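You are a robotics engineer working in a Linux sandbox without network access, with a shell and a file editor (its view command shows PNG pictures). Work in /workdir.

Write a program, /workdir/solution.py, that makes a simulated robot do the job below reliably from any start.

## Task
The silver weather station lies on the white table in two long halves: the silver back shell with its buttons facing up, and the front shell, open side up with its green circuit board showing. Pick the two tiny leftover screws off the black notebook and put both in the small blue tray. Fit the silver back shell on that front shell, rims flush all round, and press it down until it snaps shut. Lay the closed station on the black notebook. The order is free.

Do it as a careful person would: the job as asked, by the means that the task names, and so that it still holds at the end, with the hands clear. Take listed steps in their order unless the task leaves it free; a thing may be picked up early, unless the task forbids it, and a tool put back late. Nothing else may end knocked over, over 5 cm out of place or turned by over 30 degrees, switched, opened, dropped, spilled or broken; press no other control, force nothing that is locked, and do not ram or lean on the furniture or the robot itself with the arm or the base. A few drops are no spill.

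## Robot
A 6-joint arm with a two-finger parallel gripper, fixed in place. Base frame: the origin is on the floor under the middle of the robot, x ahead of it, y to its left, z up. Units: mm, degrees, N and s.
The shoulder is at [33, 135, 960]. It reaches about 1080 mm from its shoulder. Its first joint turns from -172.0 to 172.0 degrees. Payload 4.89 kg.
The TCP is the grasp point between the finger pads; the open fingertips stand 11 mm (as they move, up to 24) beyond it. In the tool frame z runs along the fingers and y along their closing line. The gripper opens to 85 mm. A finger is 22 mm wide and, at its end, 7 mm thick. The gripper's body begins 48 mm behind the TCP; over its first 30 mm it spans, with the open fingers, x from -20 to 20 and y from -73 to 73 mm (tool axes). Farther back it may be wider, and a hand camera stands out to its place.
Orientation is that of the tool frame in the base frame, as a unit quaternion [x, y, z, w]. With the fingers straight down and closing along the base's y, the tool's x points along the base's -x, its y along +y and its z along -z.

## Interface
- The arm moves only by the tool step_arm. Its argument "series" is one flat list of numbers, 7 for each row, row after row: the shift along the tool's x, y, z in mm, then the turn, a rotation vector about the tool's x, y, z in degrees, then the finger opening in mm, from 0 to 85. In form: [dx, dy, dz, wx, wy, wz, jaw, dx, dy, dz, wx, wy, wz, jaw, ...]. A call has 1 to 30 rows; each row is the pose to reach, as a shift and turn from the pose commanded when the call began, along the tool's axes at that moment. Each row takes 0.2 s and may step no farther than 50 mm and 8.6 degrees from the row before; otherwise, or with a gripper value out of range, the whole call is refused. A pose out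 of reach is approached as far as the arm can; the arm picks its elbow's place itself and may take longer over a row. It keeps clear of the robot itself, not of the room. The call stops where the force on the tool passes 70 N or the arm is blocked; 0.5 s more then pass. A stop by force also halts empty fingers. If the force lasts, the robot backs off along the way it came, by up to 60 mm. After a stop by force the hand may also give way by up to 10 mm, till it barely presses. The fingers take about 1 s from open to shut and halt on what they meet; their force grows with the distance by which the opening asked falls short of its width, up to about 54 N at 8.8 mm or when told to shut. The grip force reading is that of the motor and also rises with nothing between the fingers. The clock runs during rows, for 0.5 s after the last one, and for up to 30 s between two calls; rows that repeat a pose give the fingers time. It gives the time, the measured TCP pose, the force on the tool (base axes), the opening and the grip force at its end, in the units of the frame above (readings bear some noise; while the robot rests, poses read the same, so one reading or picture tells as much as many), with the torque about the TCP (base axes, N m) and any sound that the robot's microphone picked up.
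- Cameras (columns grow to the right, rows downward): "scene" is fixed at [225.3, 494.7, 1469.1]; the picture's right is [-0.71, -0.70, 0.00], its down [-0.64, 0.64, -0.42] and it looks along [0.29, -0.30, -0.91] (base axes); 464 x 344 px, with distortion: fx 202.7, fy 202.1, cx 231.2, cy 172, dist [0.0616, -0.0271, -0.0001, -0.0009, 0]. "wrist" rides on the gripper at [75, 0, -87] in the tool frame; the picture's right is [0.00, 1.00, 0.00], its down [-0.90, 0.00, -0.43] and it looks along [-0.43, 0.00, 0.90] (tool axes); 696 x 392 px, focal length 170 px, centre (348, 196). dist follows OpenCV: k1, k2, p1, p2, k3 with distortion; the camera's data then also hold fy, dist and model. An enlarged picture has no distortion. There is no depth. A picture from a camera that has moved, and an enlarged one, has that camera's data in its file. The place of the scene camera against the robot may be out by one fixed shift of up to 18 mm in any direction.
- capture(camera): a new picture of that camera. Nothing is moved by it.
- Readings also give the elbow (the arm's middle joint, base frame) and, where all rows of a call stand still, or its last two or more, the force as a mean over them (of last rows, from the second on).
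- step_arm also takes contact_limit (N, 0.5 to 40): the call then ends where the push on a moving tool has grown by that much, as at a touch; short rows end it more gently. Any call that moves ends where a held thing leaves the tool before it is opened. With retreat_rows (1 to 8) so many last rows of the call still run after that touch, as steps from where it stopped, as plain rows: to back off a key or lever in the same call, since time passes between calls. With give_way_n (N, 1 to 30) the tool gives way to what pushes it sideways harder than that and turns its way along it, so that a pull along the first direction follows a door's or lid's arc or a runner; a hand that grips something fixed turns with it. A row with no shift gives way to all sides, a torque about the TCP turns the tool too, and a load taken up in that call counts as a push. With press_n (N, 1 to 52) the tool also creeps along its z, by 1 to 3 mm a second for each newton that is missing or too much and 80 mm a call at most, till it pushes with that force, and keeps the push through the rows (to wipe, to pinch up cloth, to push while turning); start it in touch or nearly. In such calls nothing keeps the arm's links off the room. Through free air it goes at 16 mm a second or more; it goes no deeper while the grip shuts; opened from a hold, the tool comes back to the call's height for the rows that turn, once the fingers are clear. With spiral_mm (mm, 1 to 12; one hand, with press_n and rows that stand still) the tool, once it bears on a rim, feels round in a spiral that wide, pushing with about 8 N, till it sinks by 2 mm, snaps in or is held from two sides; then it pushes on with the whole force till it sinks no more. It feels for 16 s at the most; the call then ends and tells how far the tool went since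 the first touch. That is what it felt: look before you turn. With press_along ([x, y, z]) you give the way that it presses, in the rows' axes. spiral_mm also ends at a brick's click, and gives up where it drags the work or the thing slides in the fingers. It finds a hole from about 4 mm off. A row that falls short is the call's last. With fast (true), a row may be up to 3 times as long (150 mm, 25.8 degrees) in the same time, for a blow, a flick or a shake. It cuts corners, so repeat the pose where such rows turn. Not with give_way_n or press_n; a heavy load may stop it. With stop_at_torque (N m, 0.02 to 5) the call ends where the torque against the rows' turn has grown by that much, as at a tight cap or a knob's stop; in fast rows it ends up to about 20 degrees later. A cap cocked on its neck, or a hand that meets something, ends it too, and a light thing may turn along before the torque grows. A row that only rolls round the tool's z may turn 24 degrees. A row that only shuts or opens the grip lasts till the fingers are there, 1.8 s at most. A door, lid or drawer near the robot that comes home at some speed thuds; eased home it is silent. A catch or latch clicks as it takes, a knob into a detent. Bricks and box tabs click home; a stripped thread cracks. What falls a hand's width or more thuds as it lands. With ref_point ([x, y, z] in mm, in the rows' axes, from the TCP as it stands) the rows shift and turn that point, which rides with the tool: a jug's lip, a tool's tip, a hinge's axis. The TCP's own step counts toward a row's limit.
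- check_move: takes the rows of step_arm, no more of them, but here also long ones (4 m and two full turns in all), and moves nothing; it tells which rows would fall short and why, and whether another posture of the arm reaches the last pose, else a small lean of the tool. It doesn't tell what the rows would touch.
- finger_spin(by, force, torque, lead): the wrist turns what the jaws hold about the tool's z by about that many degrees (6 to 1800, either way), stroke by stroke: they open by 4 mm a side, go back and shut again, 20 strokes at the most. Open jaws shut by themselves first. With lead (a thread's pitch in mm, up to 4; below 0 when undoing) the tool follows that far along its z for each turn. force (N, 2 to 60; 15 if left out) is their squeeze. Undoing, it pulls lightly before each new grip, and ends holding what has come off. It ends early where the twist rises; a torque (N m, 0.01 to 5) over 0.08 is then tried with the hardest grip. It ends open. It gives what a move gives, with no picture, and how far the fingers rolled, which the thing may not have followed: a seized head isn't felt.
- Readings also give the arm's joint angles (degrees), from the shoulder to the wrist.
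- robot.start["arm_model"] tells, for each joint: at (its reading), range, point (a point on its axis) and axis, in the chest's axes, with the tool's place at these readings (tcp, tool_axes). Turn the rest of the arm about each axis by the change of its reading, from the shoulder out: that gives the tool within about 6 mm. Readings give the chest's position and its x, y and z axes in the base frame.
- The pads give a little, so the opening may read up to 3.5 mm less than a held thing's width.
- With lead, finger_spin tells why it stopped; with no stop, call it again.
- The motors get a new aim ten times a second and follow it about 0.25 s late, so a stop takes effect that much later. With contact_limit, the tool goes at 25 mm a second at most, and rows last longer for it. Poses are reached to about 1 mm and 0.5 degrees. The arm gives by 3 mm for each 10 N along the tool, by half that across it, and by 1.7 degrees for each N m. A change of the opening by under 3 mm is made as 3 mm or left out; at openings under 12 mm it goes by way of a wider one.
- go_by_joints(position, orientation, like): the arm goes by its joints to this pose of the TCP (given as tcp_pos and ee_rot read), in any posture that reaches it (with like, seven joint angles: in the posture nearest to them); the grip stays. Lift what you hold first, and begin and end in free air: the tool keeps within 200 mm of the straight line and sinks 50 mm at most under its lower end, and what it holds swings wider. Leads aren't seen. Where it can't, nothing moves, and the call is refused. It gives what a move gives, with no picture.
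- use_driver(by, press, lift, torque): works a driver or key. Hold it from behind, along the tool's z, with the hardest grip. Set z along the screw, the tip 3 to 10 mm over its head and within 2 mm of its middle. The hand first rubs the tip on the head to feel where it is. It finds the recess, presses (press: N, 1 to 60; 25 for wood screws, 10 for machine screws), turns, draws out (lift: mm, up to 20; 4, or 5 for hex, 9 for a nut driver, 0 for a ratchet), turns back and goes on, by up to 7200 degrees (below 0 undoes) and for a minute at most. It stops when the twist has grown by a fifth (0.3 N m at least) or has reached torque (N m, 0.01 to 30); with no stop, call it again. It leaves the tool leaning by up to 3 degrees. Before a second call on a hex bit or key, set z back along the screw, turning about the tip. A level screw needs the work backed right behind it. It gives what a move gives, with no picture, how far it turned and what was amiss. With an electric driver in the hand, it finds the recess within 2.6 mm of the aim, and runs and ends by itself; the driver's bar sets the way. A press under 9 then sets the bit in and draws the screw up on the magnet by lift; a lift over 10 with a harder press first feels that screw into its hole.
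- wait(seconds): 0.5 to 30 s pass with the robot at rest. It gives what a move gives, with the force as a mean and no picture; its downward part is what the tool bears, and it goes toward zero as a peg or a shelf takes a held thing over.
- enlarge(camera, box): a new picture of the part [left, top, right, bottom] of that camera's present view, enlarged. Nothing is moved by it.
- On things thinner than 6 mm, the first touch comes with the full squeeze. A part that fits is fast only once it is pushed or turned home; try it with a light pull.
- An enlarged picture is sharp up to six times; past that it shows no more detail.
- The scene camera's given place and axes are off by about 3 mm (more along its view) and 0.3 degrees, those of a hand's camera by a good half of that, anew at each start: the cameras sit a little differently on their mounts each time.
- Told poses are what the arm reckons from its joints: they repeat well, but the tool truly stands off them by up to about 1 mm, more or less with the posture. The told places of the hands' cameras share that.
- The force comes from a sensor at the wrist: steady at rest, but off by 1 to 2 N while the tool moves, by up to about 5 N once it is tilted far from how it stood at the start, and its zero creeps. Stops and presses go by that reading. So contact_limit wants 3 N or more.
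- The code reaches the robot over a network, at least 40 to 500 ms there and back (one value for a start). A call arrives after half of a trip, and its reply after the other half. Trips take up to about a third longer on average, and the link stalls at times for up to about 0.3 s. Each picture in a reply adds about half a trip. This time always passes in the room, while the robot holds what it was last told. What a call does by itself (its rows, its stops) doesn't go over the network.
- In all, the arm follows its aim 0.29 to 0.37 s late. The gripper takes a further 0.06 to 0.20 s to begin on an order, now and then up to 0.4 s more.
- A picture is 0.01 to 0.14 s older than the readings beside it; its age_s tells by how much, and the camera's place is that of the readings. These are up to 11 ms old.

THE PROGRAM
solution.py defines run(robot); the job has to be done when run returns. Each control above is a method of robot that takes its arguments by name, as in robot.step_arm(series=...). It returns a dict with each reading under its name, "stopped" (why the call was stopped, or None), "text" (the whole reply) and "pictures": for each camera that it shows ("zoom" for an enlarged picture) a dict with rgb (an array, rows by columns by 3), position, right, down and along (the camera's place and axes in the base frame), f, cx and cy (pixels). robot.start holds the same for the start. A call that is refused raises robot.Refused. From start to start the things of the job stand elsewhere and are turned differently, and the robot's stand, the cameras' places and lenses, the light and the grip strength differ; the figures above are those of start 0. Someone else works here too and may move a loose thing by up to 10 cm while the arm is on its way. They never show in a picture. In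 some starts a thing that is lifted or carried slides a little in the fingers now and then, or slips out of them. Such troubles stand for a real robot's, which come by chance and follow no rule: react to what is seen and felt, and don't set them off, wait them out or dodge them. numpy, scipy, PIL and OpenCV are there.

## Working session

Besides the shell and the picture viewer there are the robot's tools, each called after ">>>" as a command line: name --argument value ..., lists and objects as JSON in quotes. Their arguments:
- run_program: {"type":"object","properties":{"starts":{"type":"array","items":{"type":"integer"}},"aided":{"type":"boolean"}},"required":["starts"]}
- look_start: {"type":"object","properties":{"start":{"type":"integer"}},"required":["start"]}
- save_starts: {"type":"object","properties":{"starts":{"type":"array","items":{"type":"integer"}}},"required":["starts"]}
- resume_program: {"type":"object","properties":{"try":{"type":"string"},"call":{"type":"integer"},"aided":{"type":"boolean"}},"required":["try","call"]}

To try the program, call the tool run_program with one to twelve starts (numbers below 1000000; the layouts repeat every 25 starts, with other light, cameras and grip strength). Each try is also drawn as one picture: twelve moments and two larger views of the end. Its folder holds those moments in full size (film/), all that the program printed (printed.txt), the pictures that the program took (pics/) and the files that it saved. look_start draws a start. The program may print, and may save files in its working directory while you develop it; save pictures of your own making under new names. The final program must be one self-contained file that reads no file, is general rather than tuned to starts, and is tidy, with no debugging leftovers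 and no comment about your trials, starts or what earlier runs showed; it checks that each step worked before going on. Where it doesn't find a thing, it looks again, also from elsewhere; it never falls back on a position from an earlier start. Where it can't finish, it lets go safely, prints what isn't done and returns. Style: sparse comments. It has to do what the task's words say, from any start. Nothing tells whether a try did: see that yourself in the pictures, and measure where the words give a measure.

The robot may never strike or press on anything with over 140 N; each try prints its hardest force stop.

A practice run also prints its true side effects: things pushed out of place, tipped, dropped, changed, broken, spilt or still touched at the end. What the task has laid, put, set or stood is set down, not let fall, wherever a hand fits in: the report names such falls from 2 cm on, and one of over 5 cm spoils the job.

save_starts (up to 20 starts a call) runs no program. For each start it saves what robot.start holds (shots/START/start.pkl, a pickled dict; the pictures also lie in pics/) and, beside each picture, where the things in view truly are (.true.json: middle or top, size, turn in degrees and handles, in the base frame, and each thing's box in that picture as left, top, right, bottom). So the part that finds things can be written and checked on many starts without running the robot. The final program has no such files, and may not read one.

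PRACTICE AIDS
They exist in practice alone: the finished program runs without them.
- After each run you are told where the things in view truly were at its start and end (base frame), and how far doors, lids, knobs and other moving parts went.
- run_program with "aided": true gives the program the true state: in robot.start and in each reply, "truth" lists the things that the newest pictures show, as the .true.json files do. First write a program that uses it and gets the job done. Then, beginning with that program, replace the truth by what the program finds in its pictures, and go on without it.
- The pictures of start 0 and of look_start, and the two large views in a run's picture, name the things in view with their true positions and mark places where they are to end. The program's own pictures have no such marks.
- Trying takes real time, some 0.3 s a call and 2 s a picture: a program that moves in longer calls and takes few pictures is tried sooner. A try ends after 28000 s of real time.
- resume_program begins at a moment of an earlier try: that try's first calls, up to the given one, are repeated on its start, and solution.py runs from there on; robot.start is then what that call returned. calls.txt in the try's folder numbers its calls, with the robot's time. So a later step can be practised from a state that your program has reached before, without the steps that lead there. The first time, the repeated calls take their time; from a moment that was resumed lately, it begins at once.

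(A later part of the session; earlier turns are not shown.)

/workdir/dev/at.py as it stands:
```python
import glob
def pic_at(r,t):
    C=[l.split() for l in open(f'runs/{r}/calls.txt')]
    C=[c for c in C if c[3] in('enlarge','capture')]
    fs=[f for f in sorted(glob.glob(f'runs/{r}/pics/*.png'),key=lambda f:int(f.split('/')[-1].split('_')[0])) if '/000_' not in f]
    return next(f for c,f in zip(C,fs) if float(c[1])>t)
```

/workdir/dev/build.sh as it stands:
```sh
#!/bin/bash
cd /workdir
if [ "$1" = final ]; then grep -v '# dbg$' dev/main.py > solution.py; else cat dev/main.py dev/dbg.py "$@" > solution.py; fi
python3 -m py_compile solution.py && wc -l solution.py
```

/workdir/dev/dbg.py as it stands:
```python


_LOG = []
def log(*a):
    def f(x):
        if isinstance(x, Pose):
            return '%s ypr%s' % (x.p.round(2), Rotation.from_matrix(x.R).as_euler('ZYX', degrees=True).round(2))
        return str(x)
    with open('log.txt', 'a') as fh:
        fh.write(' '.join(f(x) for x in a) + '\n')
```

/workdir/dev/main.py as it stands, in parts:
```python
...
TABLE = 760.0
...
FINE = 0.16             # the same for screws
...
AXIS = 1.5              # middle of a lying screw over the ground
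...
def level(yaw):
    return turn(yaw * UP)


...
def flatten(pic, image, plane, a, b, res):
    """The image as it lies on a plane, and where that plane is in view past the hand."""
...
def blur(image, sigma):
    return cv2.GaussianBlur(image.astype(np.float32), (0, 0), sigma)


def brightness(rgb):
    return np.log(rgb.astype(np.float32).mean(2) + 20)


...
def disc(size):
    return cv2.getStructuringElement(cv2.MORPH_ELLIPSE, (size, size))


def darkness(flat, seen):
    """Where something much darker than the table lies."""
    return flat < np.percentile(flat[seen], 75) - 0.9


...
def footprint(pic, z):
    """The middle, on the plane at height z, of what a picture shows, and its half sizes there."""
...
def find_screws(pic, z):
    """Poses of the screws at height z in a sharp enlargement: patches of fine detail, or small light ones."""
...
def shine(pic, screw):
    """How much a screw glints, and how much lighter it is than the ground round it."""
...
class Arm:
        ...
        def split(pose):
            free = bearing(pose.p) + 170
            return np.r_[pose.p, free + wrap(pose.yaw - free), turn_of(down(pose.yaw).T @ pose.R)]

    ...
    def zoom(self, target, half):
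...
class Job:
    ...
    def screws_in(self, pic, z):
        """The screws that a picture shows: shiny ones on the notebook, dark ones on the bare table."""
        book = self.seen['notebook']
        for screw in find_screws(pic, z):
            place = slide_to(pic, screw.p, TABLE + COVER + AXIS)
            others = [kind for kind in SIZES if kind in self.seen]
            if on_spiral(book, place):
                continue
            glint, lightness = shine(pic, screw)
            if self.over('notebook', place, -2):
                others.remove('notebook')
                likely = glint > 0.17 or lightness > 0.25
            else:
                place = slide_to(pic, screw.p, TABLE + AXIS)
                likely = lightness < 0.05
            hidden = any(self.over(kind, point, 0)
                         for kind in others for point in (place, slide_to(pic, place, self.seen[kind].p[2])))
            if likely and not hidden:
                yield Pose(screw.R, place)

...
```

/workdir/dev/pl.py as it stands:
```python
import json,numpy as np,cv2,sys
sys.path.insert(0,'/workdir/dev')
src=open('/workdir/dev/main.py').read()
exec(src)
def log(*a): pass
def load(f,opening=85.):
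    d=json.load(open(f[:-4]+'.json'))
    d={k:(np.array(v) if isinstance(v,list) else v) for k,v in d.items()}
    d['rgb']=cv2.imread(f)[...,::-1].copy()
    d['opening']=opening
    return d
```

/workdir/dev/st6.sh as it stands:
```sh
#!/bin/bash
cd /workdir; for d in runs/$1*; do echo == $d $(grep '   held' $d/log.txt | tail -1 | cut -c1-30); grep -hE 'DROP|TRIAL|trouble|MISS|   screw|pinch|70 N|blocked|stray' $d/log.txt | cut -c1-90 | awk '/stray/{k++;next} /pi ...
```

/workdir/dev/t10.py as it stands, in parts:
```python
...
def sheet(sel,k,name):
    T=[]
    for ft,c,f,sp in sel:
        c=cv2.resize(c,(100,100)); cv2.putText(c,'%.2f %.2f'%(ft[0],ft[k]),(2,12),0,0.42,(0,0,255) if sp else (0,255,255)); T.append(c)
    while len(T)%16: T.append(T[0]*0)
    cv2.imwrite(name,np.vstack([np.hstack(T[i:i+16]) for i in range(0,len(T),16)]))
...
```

>>> run_program --starts '[9,18,22,12]' --aided true

```text
start 9: the program ran to its end; ended at 631 s after 789 calls; force stops 1, the hardest at 70 N; side effects: none; picture: runs/043_start9/film.png
truly, at the start (base frame, mm): screw tray middle [827.0, 656.0, 770.0], turned -70.0 degrees; silver weather station middle [565.0, 566.0, 767.0], turned -45.0 degrees; notebook middle [749.0, 354.0, 766.0], turned 45.0 degrees
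truly, at the end (base frame, mm): screw tray middle [828.0, 657.0, 770.0], turned -70.0 degrees; silver weather station middle [566.0, 566.0, 767.0], turned -45.0 degrees; notebook middle [757.0, 340.0, 766.0], turned 47.0 degrees; silver station talk button middle [649.0, 482.0, 767.0], slid to -0.0 (shut 0.0, open 1.0); stand cord middle [865.0, 572.0, 765.0]; silver station unit button middle [602.0, 539.0, 789.0], slid to -0.0 (shut 0.0, open 1.0); silver station channel button middle [610.0, 547.0, 789.0], slid to -0.0 (shut 0.0, open 1.0); silver station hour button middle [593.0, 530.0, 789.0], slid to -0.0 (shut 0.0, open 1.0); silver station alarm button middle [585.0, 522.0, 789.0], slid to -0.0 (shut 0.0, open 1.0); battery charger middle [1014.0, 520.0, 773.0], turned -41.0 degrees; silver station back shell middle [566.0, 566.0, 782.0], turned -45.0 degrees; stand adapter plug middle [1190.0, 267.0, 890.0], turned -135.0 degrees; battery charger cord middle [1189.0, 396.0, 779.0]; sponge middle [1131.0, 573.0, 776.0]; rechargeable battery middle [1043.0, 705.0, 771.0], turned 45.0 degrees
truly, parts that move: silver station alarm button slides from 0 (shut) to 1 (open) mm: -0 at the start, -0 to -0 on the way, -0 at the end; silver station hour button slides from 0 (shut) to 1 (open) mm: -0 at the start, -0 to -0 on the way, -0 at the end; silver station talk button slides from 0 (shut) to 1 (open) mm: -0 at the start, -0 to -0 on the way, -0 at the end; tester button slides from 0 (shut) to 1 (open) mm: -0 at the start, -0 to -0 on the way, -0 at the end; silver station unit button slides from 0 (shut) to 1 (open) mm: -0 at the start, -0 to -0 on the way, -0 at the end; silver station channel button slides from 0 (shut) to 1 (open) mm: -0 at the start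, -0 to -0 on the way, -0 at the end; charger start button slides from 0 (shut) to 1 (open) mm: -0 at the start, -0 to -0 on the way, -0 at the end; charger second slot spring slides from 0 (shut) to 2 (open) mm: -0 at the start, -0 to -0 on the way, -0 at the end

start 18: the program ran to its end; ended at 1247 s after 2230 calls; force stops 0; side effects: none; picture: runs/043_start18/film.png
truly, at the start (base frame, mm): screw tray middle [913.0, 588.0, 768.0], turned -164.0 degrees; silver weather station middle [601.0, 530.0, 767.0], turned -45.0 degrees; notebook middle [785.0, 318.0, 766.0], turned 45.0 degrees
truly, at the end (base frame, mm): screw tray middle [913.0, 588.0, 768.0], turned -163.0 degrees; case screw middle [709.0, 487.0, 761.0], turned 132.0 degrees; silver weather station middle [602.0, 530.0, 767.0], turned -45.0 degrees; notebook middle [846.0, 240.0, 766.0], turned 46.0 degrees; silver station talk button middle [685.0, 446.0, 767.0], slid to -0.0 (shut 0.0, open 1.0); battery charger middle [1050.0, 484.0, 773.0], turned -41.0 degrees; stand cord middle [895.0, 547.0, 765.0]; stand adapter plug middle [1225.0, 231.0, 890.0], turned -135.0 degrees; battery charger cord middle [1225.0, 360.0, 779.0]; battery charger plug middle [1296.0, 295.0, 890.0], turned -135.0 degrees; silver station back shell middle [602.0, 530.0, 782.0], turned -45.0 degrees; sponge middle [1167.0, 537.0, 776.0]
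truly, parts that move: silver station alarm button slides from 0 (shut) to 1 (open) mm: -0 at the start, -0 to -0 on the way, -0 at the end; silver station hour button slides from 0 (shut) to 1 (open) mm: -0 at the start, -0 to -0 on the way, -0 at the end; silver station unit button slides from 0 (shut) to 1 (open) mm: -0 at the start, -0 to -0 on the way, -0 at the end; silver station channel button slides from 0 (shut) to 1 (open) mm: -0 at the start, -0 to -0 on the way, -0 at the end; silver station talk button slides from 0 (shut) to 1 (open) mm: -0 at the start, -0 to -0 on the way, -0 at the end; tester button slides from 0 (shut) to 1 (open) mm: -0 at the start, -0 to -0 on the way, -0 at the end; charger start button slides from 0 (shut) to 1 (open) mm: -0 at the start, -0 to -0 on the way, -0 at the end; grey station talk button slides from 0 (shut) to 1 (open) mm: -0 at the start, -0 to -0 on the way, -0 at the end

start 22: the program ran to its end; ended at 1215 s after 1471 calls; force stops 0; side effects: none; picture: runs/043_start22/film.png
truly, at the start (base frame, mm): screw tray middle [636.0, 791.0, 769.0], turned -137.0 degrees; silver weather station middle [565.0, 566.0, 767.0], turned -45.0 degrees; notebook middle [749.0, 354.0, 766.0], turned 45.0 degrees
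truly, at the end (base frame, mm): screw tray middle [638.0, 790.0, 770.0], turned -134.0 degrees; silver weather station middle [566.0, 566.0, 767.0], turned -45.0 degrees; notebook middle [747.0, 340.0, 766.0], turned 43.0 degrees; silver station talk button middle [650.0, 482.0, 767.0], slid to -0.0 (shut 0.0, open 1.0); stand cord middle [865.0, 572.0, 765.0]; silver station unit button middle [602.0, 538.0, 789.0], slid to -0.0 (shut 0.0, open 1.0); silver station hour button middle [594.0, 530.0, 789.0], slid to -0.0 (shut 0.0, open 1.0); silver station channel button middle [611.0, 547.0, 789.0], slid to -0.0 (shut 0.0, open 1.0); battery charger middle [1014.0, 520.0, 773.0], turned -41.0 degrees; silver station back shell middle [566.0, 566.0, 782.0], turned -45.0 degrees; silver station battery cover middle [515.0, 616.0, 791.0], turned -45.0 degrees; stand adapter plug middle [1190.0, 267.0, 890.0], turned -135.0 degrees; battery charger cord middle [1189.0, 396.0, 779.0]; sponge middle [1131.0, 573.0, 776.0]
truly, parts that move: silver station alarm button slides from 0 (shut) to 1 (open) mm: -0 at the start, -0 to -0 on the way, -0 at the end; silver station hour button slides from 0 (shut) to 1 (open) mm: -0 at the start, -0 to -0 on the way, -0 at the end; silver station talk button slides from 0 (shut) to 1 (open) mm: -0 at the start, -0 to -0 on the way, -0 at the end; tester button slides from 0 (shut) to 1 (open) mm: -0 at the start, -0 to -0 on the way, -0 at the end; silver station unit button slides from 0 (shut) to 1 (open) mm: -0 at the start, -0 to -0 on the way, -0 at the end; silver station channel button slides from 0 (shut) to 1 (open) mm: -0 at the start, -0 to -0 on the way, -0 at the end; battery tester slot spring slides from 0 (shut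) to 2 (open) mm: -0 at the start, -0 to -0 on the way, -0 at the end; sensor channel switch slides from 0 (shut) to 16 (open) mm: 0 at the start, 0 to 0 on the way, 0 at the end

start 12: the program ran to its end; ended at 743 s after 914 calls; force stops 0; side effects: none; picture: runs/043_start12/film.png
truly, at the start (base frame, mm): screw tray middle [822.0, 599.0, 768.0], turned -122.0 degrees; silver weather station middle [495.0, 566.0, 767.0], turned -45.0 degrees; notebook middle [679.0, 354.0, 766.0], turned 45.0 degrees; silver station back shell middle [283.0, 778.0, 770.0], turned -45.0 degrees; silver station battery cover middle [232.0, 829.0, 779.0], turned -45.0 degrees
truly, at the end (base frame, mm): screw tray middle [822.0, 604.0, 768.0], turned -124.0 degrees; silver weather station middle [495.0, 566.0, 767.0], turned -45.0 degrees; notebook middle [679.0, 354.0, 766.0], turned 45.0 degrees; silver station talk button middle [579.0, 482.0, 767.0], slid to -0.0 (shut 0.0, open 1.0); stand cord middle [795.0, 574.0, 765.0]; silver station channel button middle [540.0, 547.0, 789.0], slid to -0.0 (shut 0.0, open 1.0); silver station unit button middle [531.0, 539.0, 789.0], slid to -0.0 (shut 0.0, open 1.0); silver station hour button middle [523.0, 530.0, 789.0], slid to -0.0 (shut 0.0, open 1.0); silver station alarm button middle [514.0, 522.0, 789.0], slid to -0.0 (shut 0.0, open 1.0); battery charger middle [947.0, 520.0, 773.0], turned -42.0 degrees; silver station back shell middle [495.0, 566.0, 782.0], turned -45.0 degrees; silver station battery cover middle [444.0, 617.0, 791.0], turned -45.0 degrees; stand adapter plug middle [1119.0, 267.0, 890.0], turned -135.0 degrees; sponge middle [1060.0, 573.0, 776.0]; battery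 charger cord middle [1120.0, 395.0, 779.0]; rechargeable battery middle [973.0, 705.0, 771.0], turned 45.0 degrees
truly, parts that move: silver station talk button slides from 0 (shut) to 1 (open) mm: -0 at the start, -0 to -0 on the way, -0 at the end; tester button slides from 0 (shut) to 1 (open) mm: -0 at the start, -0 to -0 on the way, -0 at the end; silver station unit button slides from 0 (shut) to 1 (open) mm: -0 at the start, -0 to -0 on the way, -0 at the end; silver station hour button slides from 0 (shut) to 1 (open) mm: -0 at the start, -0 to -0 on the way, -0 at the end; silver station channel button slides from 0 (shut) to 1 (open) mm: -0 at the start, -0 to -0 on the way, -0 at the end; silver station alarm button slides from 0 (shut) to 1 (open) mm: -0 at the start, -0 to -0 on the way, -0 at the end; charger start button slides from 0 (shut) to 1 (open) mm: -0 at the start, -0 to -0 on the way, -0 at the end; grey station talk button slides from 0 (shut) to 1 (open) mm: -0 at the start, -0 to -0 on the way, -0 at the end
```

```bash
cd /workdir && dev/st6.sh 043
```

```text
== runs/043_start12 held [-8.32 -0.74 0.76] yp
DROP way [758. 509. 772.] 815 | 0 0 0 [631.91 354.76 774.5 ] ypr[-120.27 
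MISS | 60 12 0 [799.16 489.73 761.5 ] ypr[138.1 views 1
TRIAL way ok 0 291.9 | 0 4 0 [799. 490.55 761.5 ] ypr[-164.07 
DROP tray [749. 579. 771.] 843 |   
TRIAL tray ok 0 356.6 | 0 8 0 [754.96 581.99 761.5 ] ypr[-142.65 views 1
DROP tray [864. 561. 770.] 934 |   
TRIAL tray ok 0 443.8 | 0 0 24 [870.46 566.75 761.5 ] ypr[-147.82 views 1
DROP far [898. 522. 771.] 948 |   
TRIAL far FAIL 2 718.6 | 60 -16 13  views 24
TRIAL none left |   
== runs/043_start18 held [-8.03 -1.22 0.59] yp
DROP far [818. 569. 771.] 897 | 0 0 0 [738.95 318.39 774.5 ] ypr[-119.94 
MISS | 0 8 13 [841.3 560.31 761.5 ] ypr[-123.09 views 1
MISS | 0 8 13 [841.79 560.23 761.5 ] ypr[-125.39 
MISS | 0 8 13 [844.14 558.68 761.5 ] ypr[-132.39 
MISS | 0 12 18 [845.18 559.19 761.5 ] ypr[-130.49 
MISS | 0 12 13 [845.71 560.07 761.5 ] ypr[-127.05 
MISS | 0 0 9 [825.42 542.88 761.5 ] ypr[-139.02 
TRIAL far ok 1 526.2 | 0 0 9 [825.58 541.17 761.5 ] ypr[-135.38 views 7
DROP tray [861. 567. 771.] 934 |   
MISS | -20 16 13 [863.61 531.25 761.5 ] ypr[-122.94 views 1
TRIAL tray ok 0 689.5 | 0 16 13 [863.99 529.42 761.5 ] ypr[-140.55 
DROP cord [866. 532. 772.] 923 |   
TRIAL cord ok 0 767.2 | 0 16 18 [866.09 531.08 761.5 ] ypr[-149.61 views 1
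DROP way [857. 552. 770.] 924 |   
MISS | 0 16 18 [849.81 553.2 761.5 ] ypr[-176.43 views 1
TRIAL way ok 0 929.7 | 40 16 13 [850.66 551.81 761.5 ] ypr[-178.13 
DROP notebook [898. 345. 772.] 890 |   
TRIAL notebook ok 0 992.1 | 0 -12 0 [887.8 338.05 761.5 ] ypr[-156. views 1
DROP back [722. 496. 772.] 778 |   
TRIAL back FAIL 2 1225.2 | 0 0 3  views 24
TRIAL none left |   
== runs/043_start22 held [-8.62 -1.35 0.36] yp
MISS | 0 0 0 [794.65 345.35 774.5 ] ypr[-120.03 
MISS | 0 0 0 [705.36 351.51 774.5 ] ypr[-122.2 
DROP way [674. 637. 771.] 814 | 0 0 0 [705.99 352.45 774.5 ] ypr[-130.53 
TRIAL way ok 0 285.7 | 0 0 0 [681.63 644.22 761.5 ] ypr[-144.36 views 1
DROP notebook [836. 403. 772.] 846 |   
MISS | -40 -8 3 [829.88 390.91 761.5 ] ypr[-54.6 views 13
TRIAL notebook ok 1 519.2 | 0 -16 0 [834.67 387.71 761.5 ] ypr[-94.59 
DROP far [769. 640. 770.] 893 |   
TRIAL far ok 0 580.7 | 0 0 9 [759.82 629.86 761.5 ] ypr[-138.62 views 1
DROP tray [565. 783. 771.] 838 |   
TRIAL tray ok 0 646.6 | 0 0 6 [562.63 777.8 761.5 ] ypr[-122.35 views 1
DROP way [713. 540. 772.] 791 |   
TRIAL way ok 0 699.2 | 0 0 0 [730.77 548.33 761.5 ] ypr[-132.35 views 1
DROP back [556. 661. 770.] 742 |   
TRIAL back FAIL 2 1189.8 | 0 0 3  views 39
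TRIAL none left |   
== runs/043_start9 held [-10.47 -0.63 0.71]
DROP trouble stopped in row 6: the held thing left the tool; the commanded pose is now the | 0 0 0 [704.35 352.92 774.5 ] ypr[-120.76 
MISS | 0 0 0 [743.91 400.13 774.5 ] ypr[-138.55 views 1
MISS | 0 0 0 [745.07 399.67 774.5 ] ypr[-129.4 
     > 217.0 [745.9, 399.0, 796.6] [0.0, -0.5, -2.0] 0.0 43.5 {} stopped in row 4: the for | 0 0 0 [745.95 399. 774.5 ] ypr[-122.96 
MISS |   
TRIAL slip ok 0 256.4 | 0 0 0 [768.27 313.11 774.5 ] ypr[166.41 views 4
DROP way [817. 487. 771.] 859 |   
TRIAL way ok 0 299.9 | 0 0 0 [830.08 465.97 761.5 ] ypr[162.76 views 1
DROP cord [922. 485. 771.] 955 |   
TRIAL cord ok 0 347.2 | 0 0 18 [914.01 479.14 761.5 ] ypr[-150.99 views 1
DROP notebook [808. 439. 772.] 832 |   
TRIAL notebook ok 0 410.7 | 0 -16 0 [805.01 425.71 761.5 ] ypr[-97.33 views 1
DROP back [696. 501. 771.] 757 |   
TRIAL back FAIL 2 614.5 | 0 -4 0  views 27
TRIAL none left |   
```

```bash
cd /workdir && L=runs/043_start12/log.txt; n=$(grep -n 'DROP far' $L | cut -d: -f1); sed -n "$n,\$p" $L | grep -vE 'blob|spot' | sed -n 1,40p | cut -c1-150
```

```text
DROP far [898. 522. 771.] 948
find tray
     > 458.3 [797.4, 585.0, 951.6] [0.9, 2.3, 1.1] 85.3 0.1 {}   
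     > 462.3 [809.7, 592.6, 885.3] [1.3, 1.9, 1.7] 85.3 0.0 {}   
   islands [(12, -9, -5)]
find notebook
     > 467.0 [647.1, 336.8, 955.9] [0.2, 2.1, 0.7] 85.3 0.0 {}   
stray search [882. 515. 762.]
     > 472.5 [881.8, 515.1, 879.1] [0.7, 1.6, 0.7] 85.3 0.1 {}   
stray search [745. 454. 762.]
     > 478.5 [779.3, 474.6, 871.8] [0.2, 1.2, 0.2] 85.3 0.1 {}   
stray search [793. 671. 762.]
     > 485.4 [777.3, 658.2, 876.7] [1.1, 1.8, 1.0] 85.3 0.1 {}   
stray search [799. 282. 762.]
     > 515.7 [836.4, 295.4, 872.8] [-0.1, 1.7, 0.4] 85.3 0.1 {}   
stray search [653. 608. 762.]
     > 522.8 [682.9, 635.6, 870.7] [-0.1, 1.4, 0.1] 85.3 0.1 {}   
stray search [608. 392. 762.]
     > 529.0 [641.2, 414.6, 872.1] [-0.3, 1.3, -0.2] 85.3 0.1 {}   
stray search [657. 220. 762.]
     > 535.0 [695.1, 232.6, 873.0] [-0.1, 1.7, 0.7] 85.3 0.0 {}   
stray search [471. 331. 762.]
     > 541.2 [503.8, 354.9, 872.8] [0.2, 1.4, 0.7] 85.3 0.0 {}   
find tray
     > 548.3 [797.2, 584.9, 951.7] [0.9, 2.1, 0.5] 85.3 0.1 {}   
     > 552.3 [809.4, 592.9, 884.9] [1.1, 2.2, 0.9] 85.3 0.0 {}   
   islands [(13, -8, -5)]
find notebook
     > 557.1 [647.6, 336.7, 956.0] [1.3, 2.6, 0.9] 85.3 0.1 {}   
stray search [882. 515. 762.]
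     > 562.8 [869.9, 498.3, 877.5] [0.8, 2.1, 0.6] 85.3 0.0 {}   
   pinch -20 0 18
     > 579.6 [894.8, 515.7, 855.1] [0.6, 1.7, 0.9] 49.9 0.0 {}   
     > 582.8 [894.8, 516.0, 819.6] [0.7, 1.9, 1.0] 49.9 0.1 {'contact_limit': 8}   
stray search [745. 454. 762.]
     > 585.0 [894.8, 515.9, 855.3] [1.2, 1.6, 0.8] 49.9 0.0 {}   
     > 587.4 [767.3, 486.6, 871.9] [0.3, 1.9, 0.3] 85.3 0.0 {}   
stray search [793. 671. 762.]
     > 594.2 [784.3, 653.1, 876.1] [1.5, 2.7, 0.7] 85.3 0.2 {}   
stray search [799. 282. 762.]
```

```bash
cd /workdir && python3 - <<'E'
import sys; sys.path.insert(0,'dev')
from at import pic_at
import glob,cv2,numpy as np
r='043_start12'
fs=sorted(glob.glob(f'runs/{r}/pics/*.png'),key=lambda f:int(f.split('/')[-1].split('_')[0]))
i=fs.index(pic_at(r,472.4)); j=fs.index(pic_at(r,582.7))
I=[]
for f in fs[i:i+6]+fs[j-4:j-2]+fs[j:j+1]:
    im=cv2.resize(cv2.imread(f),(520,293),interpolation=cv2.INTER_AREA); cv2.putText(im,f.split('/')[-1][:-4],(5,20),0,0.6,(0,0,255),2); I.append(im)
cv2.imwrite('pics/a.png',np.vstack([np.hstack(I[i:i+3]) for i in range(0,len(I),3)]))
E
```

```text
(no output)
```

View /workdir/pics/a.png

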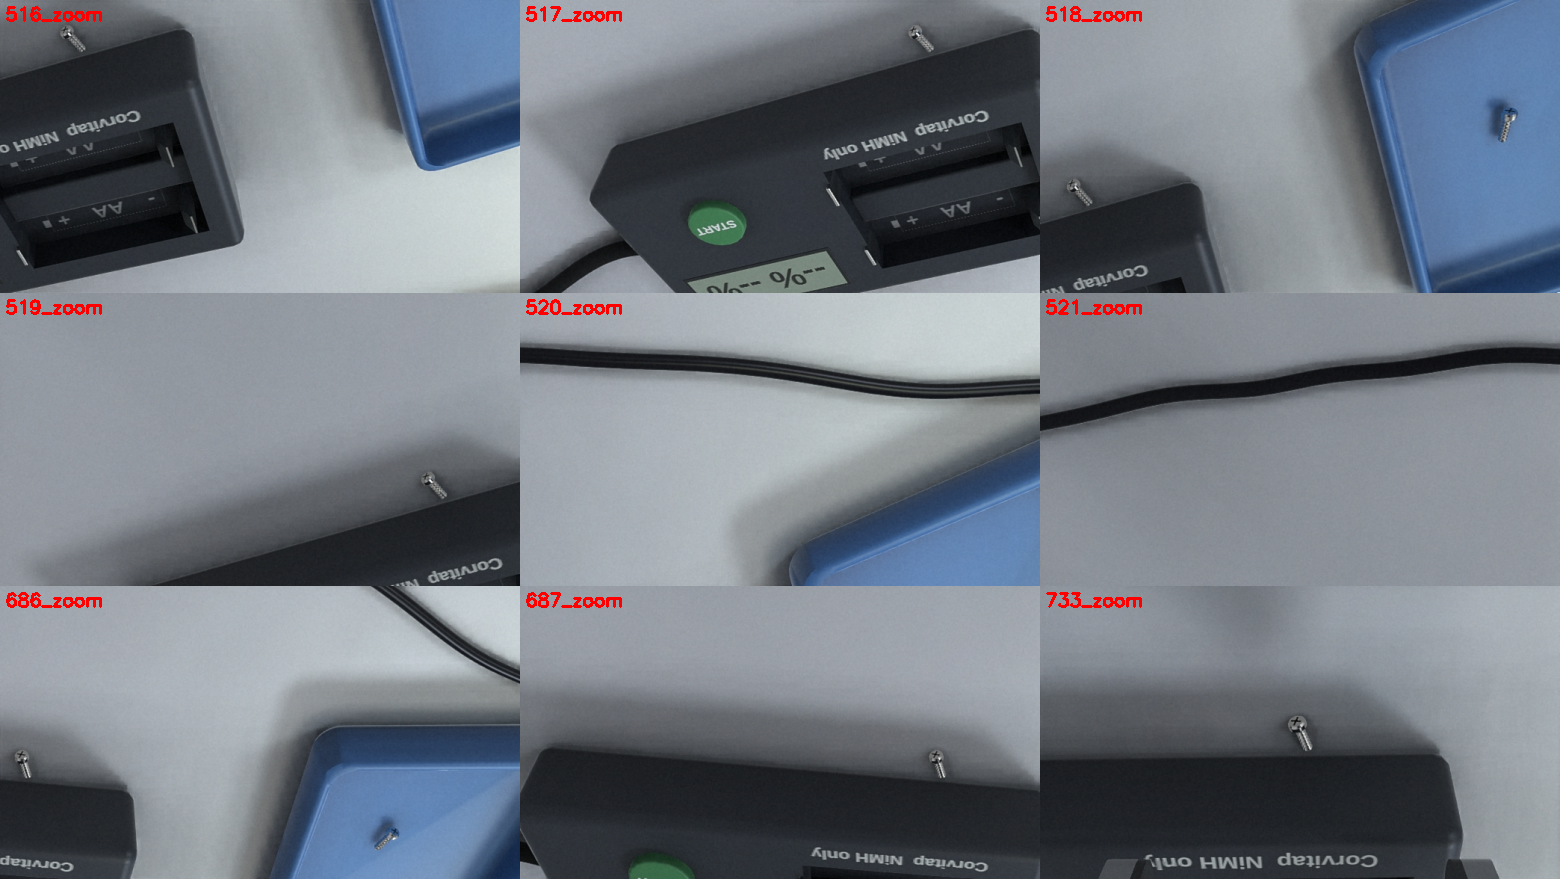

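```bash
cd /workdir && cat > dev/t13.py <<'E'
from pl import *
import pl
pl.log=lambda *a: print(*a)
for k in (516,517,518,519,686,687,733):
    pic=load(f'runs/043_start12/pics/{k}_zoom.png', 50 if k==733 else 85)
    print(k,[(s.p.round(1),np.round(shine(pic,s),2)) for s in find_screws(pic,TABLE+AXIS)])
z=TABLE+AXIS
pic=load('runs/043_start12/pics/733_zoom.png',50)
plane, a, b = footprint(pic, z)
flat, seen = flatten(pic, brightness(pic['rgb']), plane, a, b, FINE)
flat = blur(flat, 0.6)
detail = cv2.morphologyEx(flat, cv2.MORPH_CLOSE, disc(9)) - cv2.morphologyEx(flat, cv2.MORPH_OPEN, disc(9))
grain = cv2.medianBlur(np.uint8(np.minimum(detail * 1000, 255)), 81) / 1000
rough = blur(detail, 2) > 1.5 * grain + 0.03
dk=cv2.dilate(np.uint8(darkness(blur(flat, 3), seen)), disc(11))
light = cv2.morphologyEx(blur(flat, 1), cv2.MORPH_TOPHAT, disc(35)) > 0.3
cv2.imwrite('pics/a.png',np.hstack([np.dstack([np.clip((flat-3)*100,0,255)]*3),np.dstack([dk*120,rough*255,light*255])]))
E
python3 dev/t13.py
```

```text
   blob 11.1 x 4.6 area 38
   blob 6.9 x 3.2 area 18
   blob 5.2 x 4.7 area 16
   blob 9.5 x 3.4 area 27
   blob 14.0 x 4.2 area 51
   blob 9.6 x 5.5 area 29
   blob 12.2 x 3.5 area 28
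   blob 9.2 x 5.3 area 25
516 [(array([880.3, 628.2, 761.5]), array([ 0.04, -0.37], dtype=float32)), (array([933.7, 524. , 761.5]), array([0.27, 0.77], dtype=float32)), (array([896.3, 516.1, 761.5]), array([0.33, 0.1 ], dtype=float32)), (array([920.9, 534.7, 761.5]), array([0.42, 0.72], dtype=float32))]
   blob 13.4 x 4.0 area 24
   blob 12.2 x 6.0 area 49
   blob 9.9 x 5.5 area 38
   blob 12.7 x 7.3 area 50
   blob 11.1 x 6.6 area 41
   blob 12.2 x 6.0 area 48
   blob 9.9 x 5.5 area 38
517 [(array([944. , 514. , 761.5]), array([0.37, 0.72], dtype=float32)), (array([896.5, 516.2, 761.5]), array([0.31, 0.1 ], dtype=float32)), (array([947.2, 556.8, 761.5]), array([0.33, 0.41], dtype=float32))]
   blob 8.3 x 4.1 area 25
   blob 10.2 x 5.8 area 40
   blob 9.9 x 5.4 area 36
   blob 8.3 x 4.1 area 25
   blob 10.2 x 5.8 area 40
   blob 9.9 x 5.4 area 36
518 [(array([896.4, 516.3, 761.5]), array([0.36, 0.11], dtype=float32)), (array([827. , 597.7, 761.5]), array([ 0.21, -0.25], dtype=float32))]
   blob 10.1 x 5.5 area 37
   blob 10.1 x 5.5 area 36
519 [(array([896.4, 516.3, 761.5]), array([0.36, 0.13], dtype=float32))]
   blob 9.9 x 5.8 area 38
   blob 10.4 x 5.3 area 36
   blob 9.9 x 5.8 area 38
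   blob 5.1 x 4.5 area 18
686 [(array([826.1, 601.3, 761.5]), array([ 0.16, -0.26], dtype=float32)), (array([896.1, 517.1, 761.5]), array([ 0.44, -0.  ], dtype=float32))]
   blob 12.2 x 6.2 area 50
   blob 10.6 x 5.6 area 39
   blob 12.2 x 6.2 area 50
   blob 10.6 x 5.6 area 37
687 [(array([944.7, 527.1, 761.5]), array([0.43, 0.7 ], dtype=float32)), (array([896.1, 517.2, 761.5]), array([ 0.43, -0.01], dtype=float32))]
   blob 11.4 x 5.7 area 45
   blob 10.4 x 5.9 area 40
   blob 11.0 x 5.6 area 44
   blob 10.4 x 5.9 area 39
733 [(array([946.6, 525. , 761.5]), array([0.45, 0.6 ], dtype=float32)), (array([896. , 516.6, 761.5]), array([0.51, 0.06], dtype=float32))][ WARN:0@2.669] global loadsave.cpp:1063 imwrite_ Unsupported depth image for selected encoder is fallbacked to CV_8U.
```

View /workdir/pics/a.png

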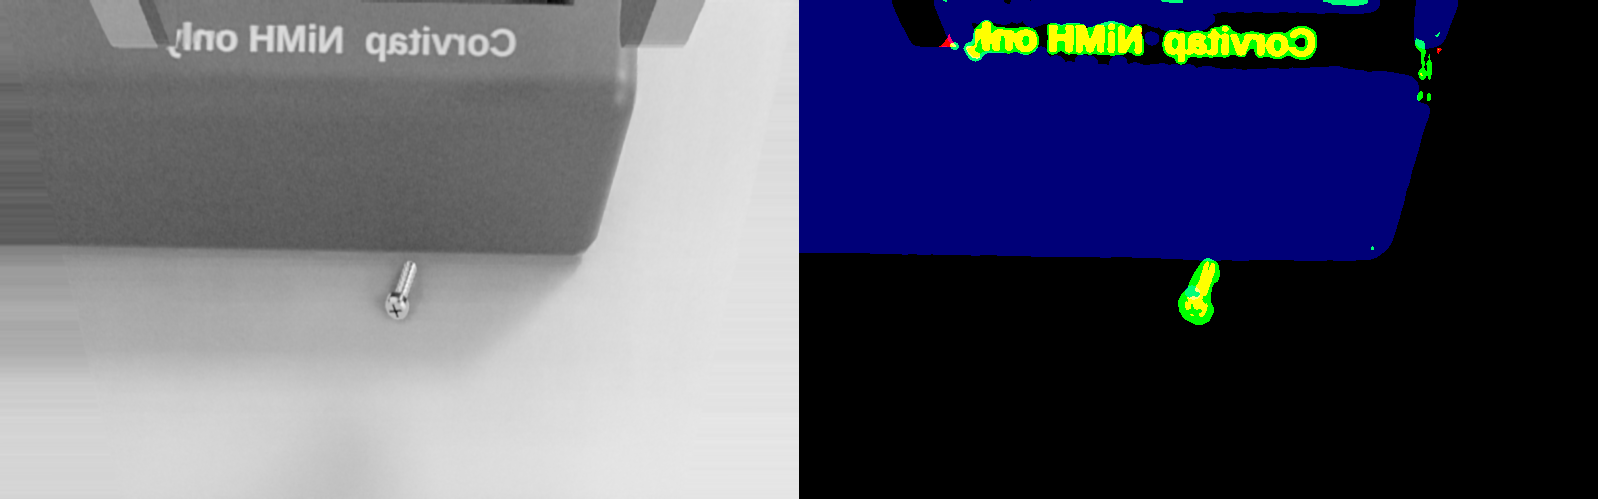

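```bash
cd /workdir && cat > dev/t14.py <<'E'
from pl import *
import glob,pickle
from multiprocessing import Pool
def one(f):
    pic=load(f)
    if pic['f']<900 or pic['position'][2]>1000: return []
    out=[]
    for s in find_screws(pic,TABLE+AXIS):
        g,l=shine(pic,s)
        flat,_=flatten(pic,pic['rgb'],s,12,12,0.25)
        ground=np.median(flatten(pic,brightness(pic['rgb']),s,9,9,0.5)[0])
        out.append((f,s.p,float(g),float(l),flat))
    return out
if __name__=='__main__':
    fs=sorted(glob.glob('runs/04[23]*/pics/*zoom.png'))
    print(len(fs))
    with Pool(8) as p: R=sum(p.map(one,fs,20),[])
    pickle.dump(R,open('dev/cands.pkl','wb')); print(len(R))
E
nproc; OMP_NUM_THREADS=1 timeout 570 python3 dev/t14.py
```

```text
2
2109
913
```

```bash
cd /workdir && cat > dev/t15.py <<'E'
from pl import *
import pickle
R=pickle.load(open('dev/cands.pkl','rb'))
nb={'9':(749,354),'18':(785,318),'7':(714,318),'22':(749,354),'12':(679,354)}
def onbook(r):
    s=r[0].split('start')[1].split('/')[0]; c=nb[s]
    if '043_start18' in r[0]: c=(846,240)
    d=(r[1]-np.r_[c,0])@level(-45)
    return abs(d[0])<125 and abs(d[1])<100
R=[r for r in R if not onbook(r)]
print(len(R), np.histogram([r[3] for r in R],[-2,-.3,-.1,.05,.15,.25,.35,.5,3]))
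S=sorted([r for r in R if 0.05<r[3]<0.42],key=lambda r:r[3])[:140]
I=[]
for f,p,g,l,im in S:
    im=im[...,::-1].copy(); cv2.putText(im,'%.2f %.2f'%(l,g),(1,10),0,0.38,(0,0,255),1); I.append(im)
while len(I)%14: I.append(I[0]*0)
cv2.imwrite('pics/a.png',np.vstack([np.hstack(I[i:i+14]) for i in range(0,len(I),14)]))
E
python3 dev/t15.py
```

```text
480 (array([195, 127,  32,  26,   9,   7,  16,  68]), array([-2.  , -0.3 , -0.1 ,  0.05,  0.15,  0.25,  0.35,  0.5 ,  3.  ]))
```

View /workdir/pics/a.png

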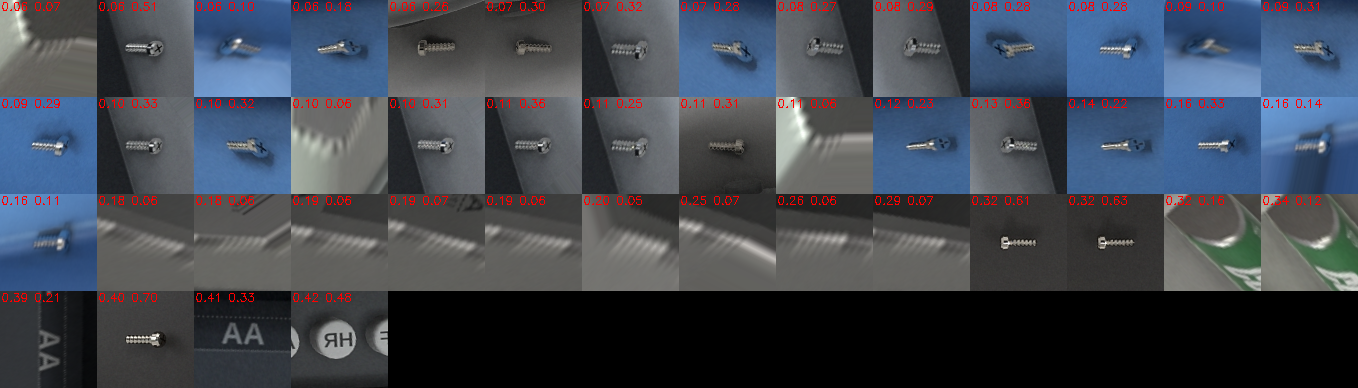

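```bash
cd /workdir && sed -i 's/^S=sorted.*/S=sorted([r for r in R if r[3]<0.05],key=lambda r:r[2])[:140]/' dev/t15.py && python3 dev/t15.py
```

```text
480 (array([195, 127,  32,  26,   9,   7,  16,  68]), array([-2.  , -0.3 , -0.1 ,  0.05,  0.15,  0.25,  0.35,  0.5 ,  3.  ]))
```

View /workdir/pics/a.png

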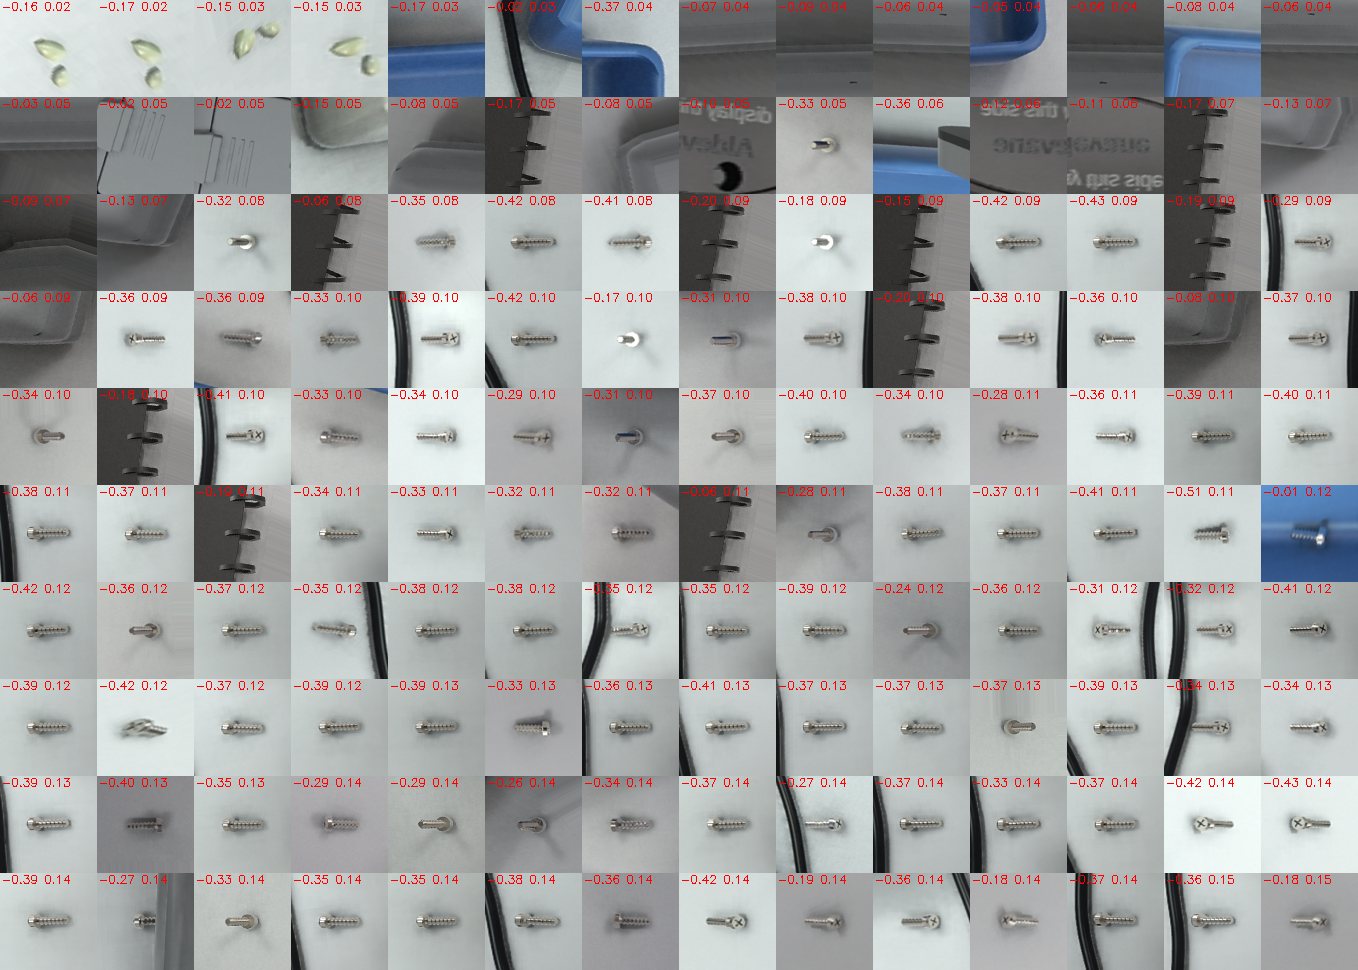

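```bash
cd /workdir && python3 - <<'E'
s=open('dev/main.py').read()
def rep(old,new,n=1):
    global s
    assert s.count(old)==n,(s.count(old),old)
    s=s.replace(old,new)
rep("likely = lightness < 0.05\n","likely = lightness < 0.3 and glint > 0.11 + 0.2 * lightness\n")
rep('"""The screws that a picture shows: shiny ones on the notebook, dark ones on the bare table."""','"""The screws that a picture shows on the notebook and the bare table, told from other specks by their shine."""')
open('dev/main.py','w').write(s)
E
dev/build.sh; awk 'length>120' solution.py | grep -v dbg; python3 -m pyflakes solution.py 2>&1 | head
```

```text
980 solution.py
python3.13: No module named pyflakes
```

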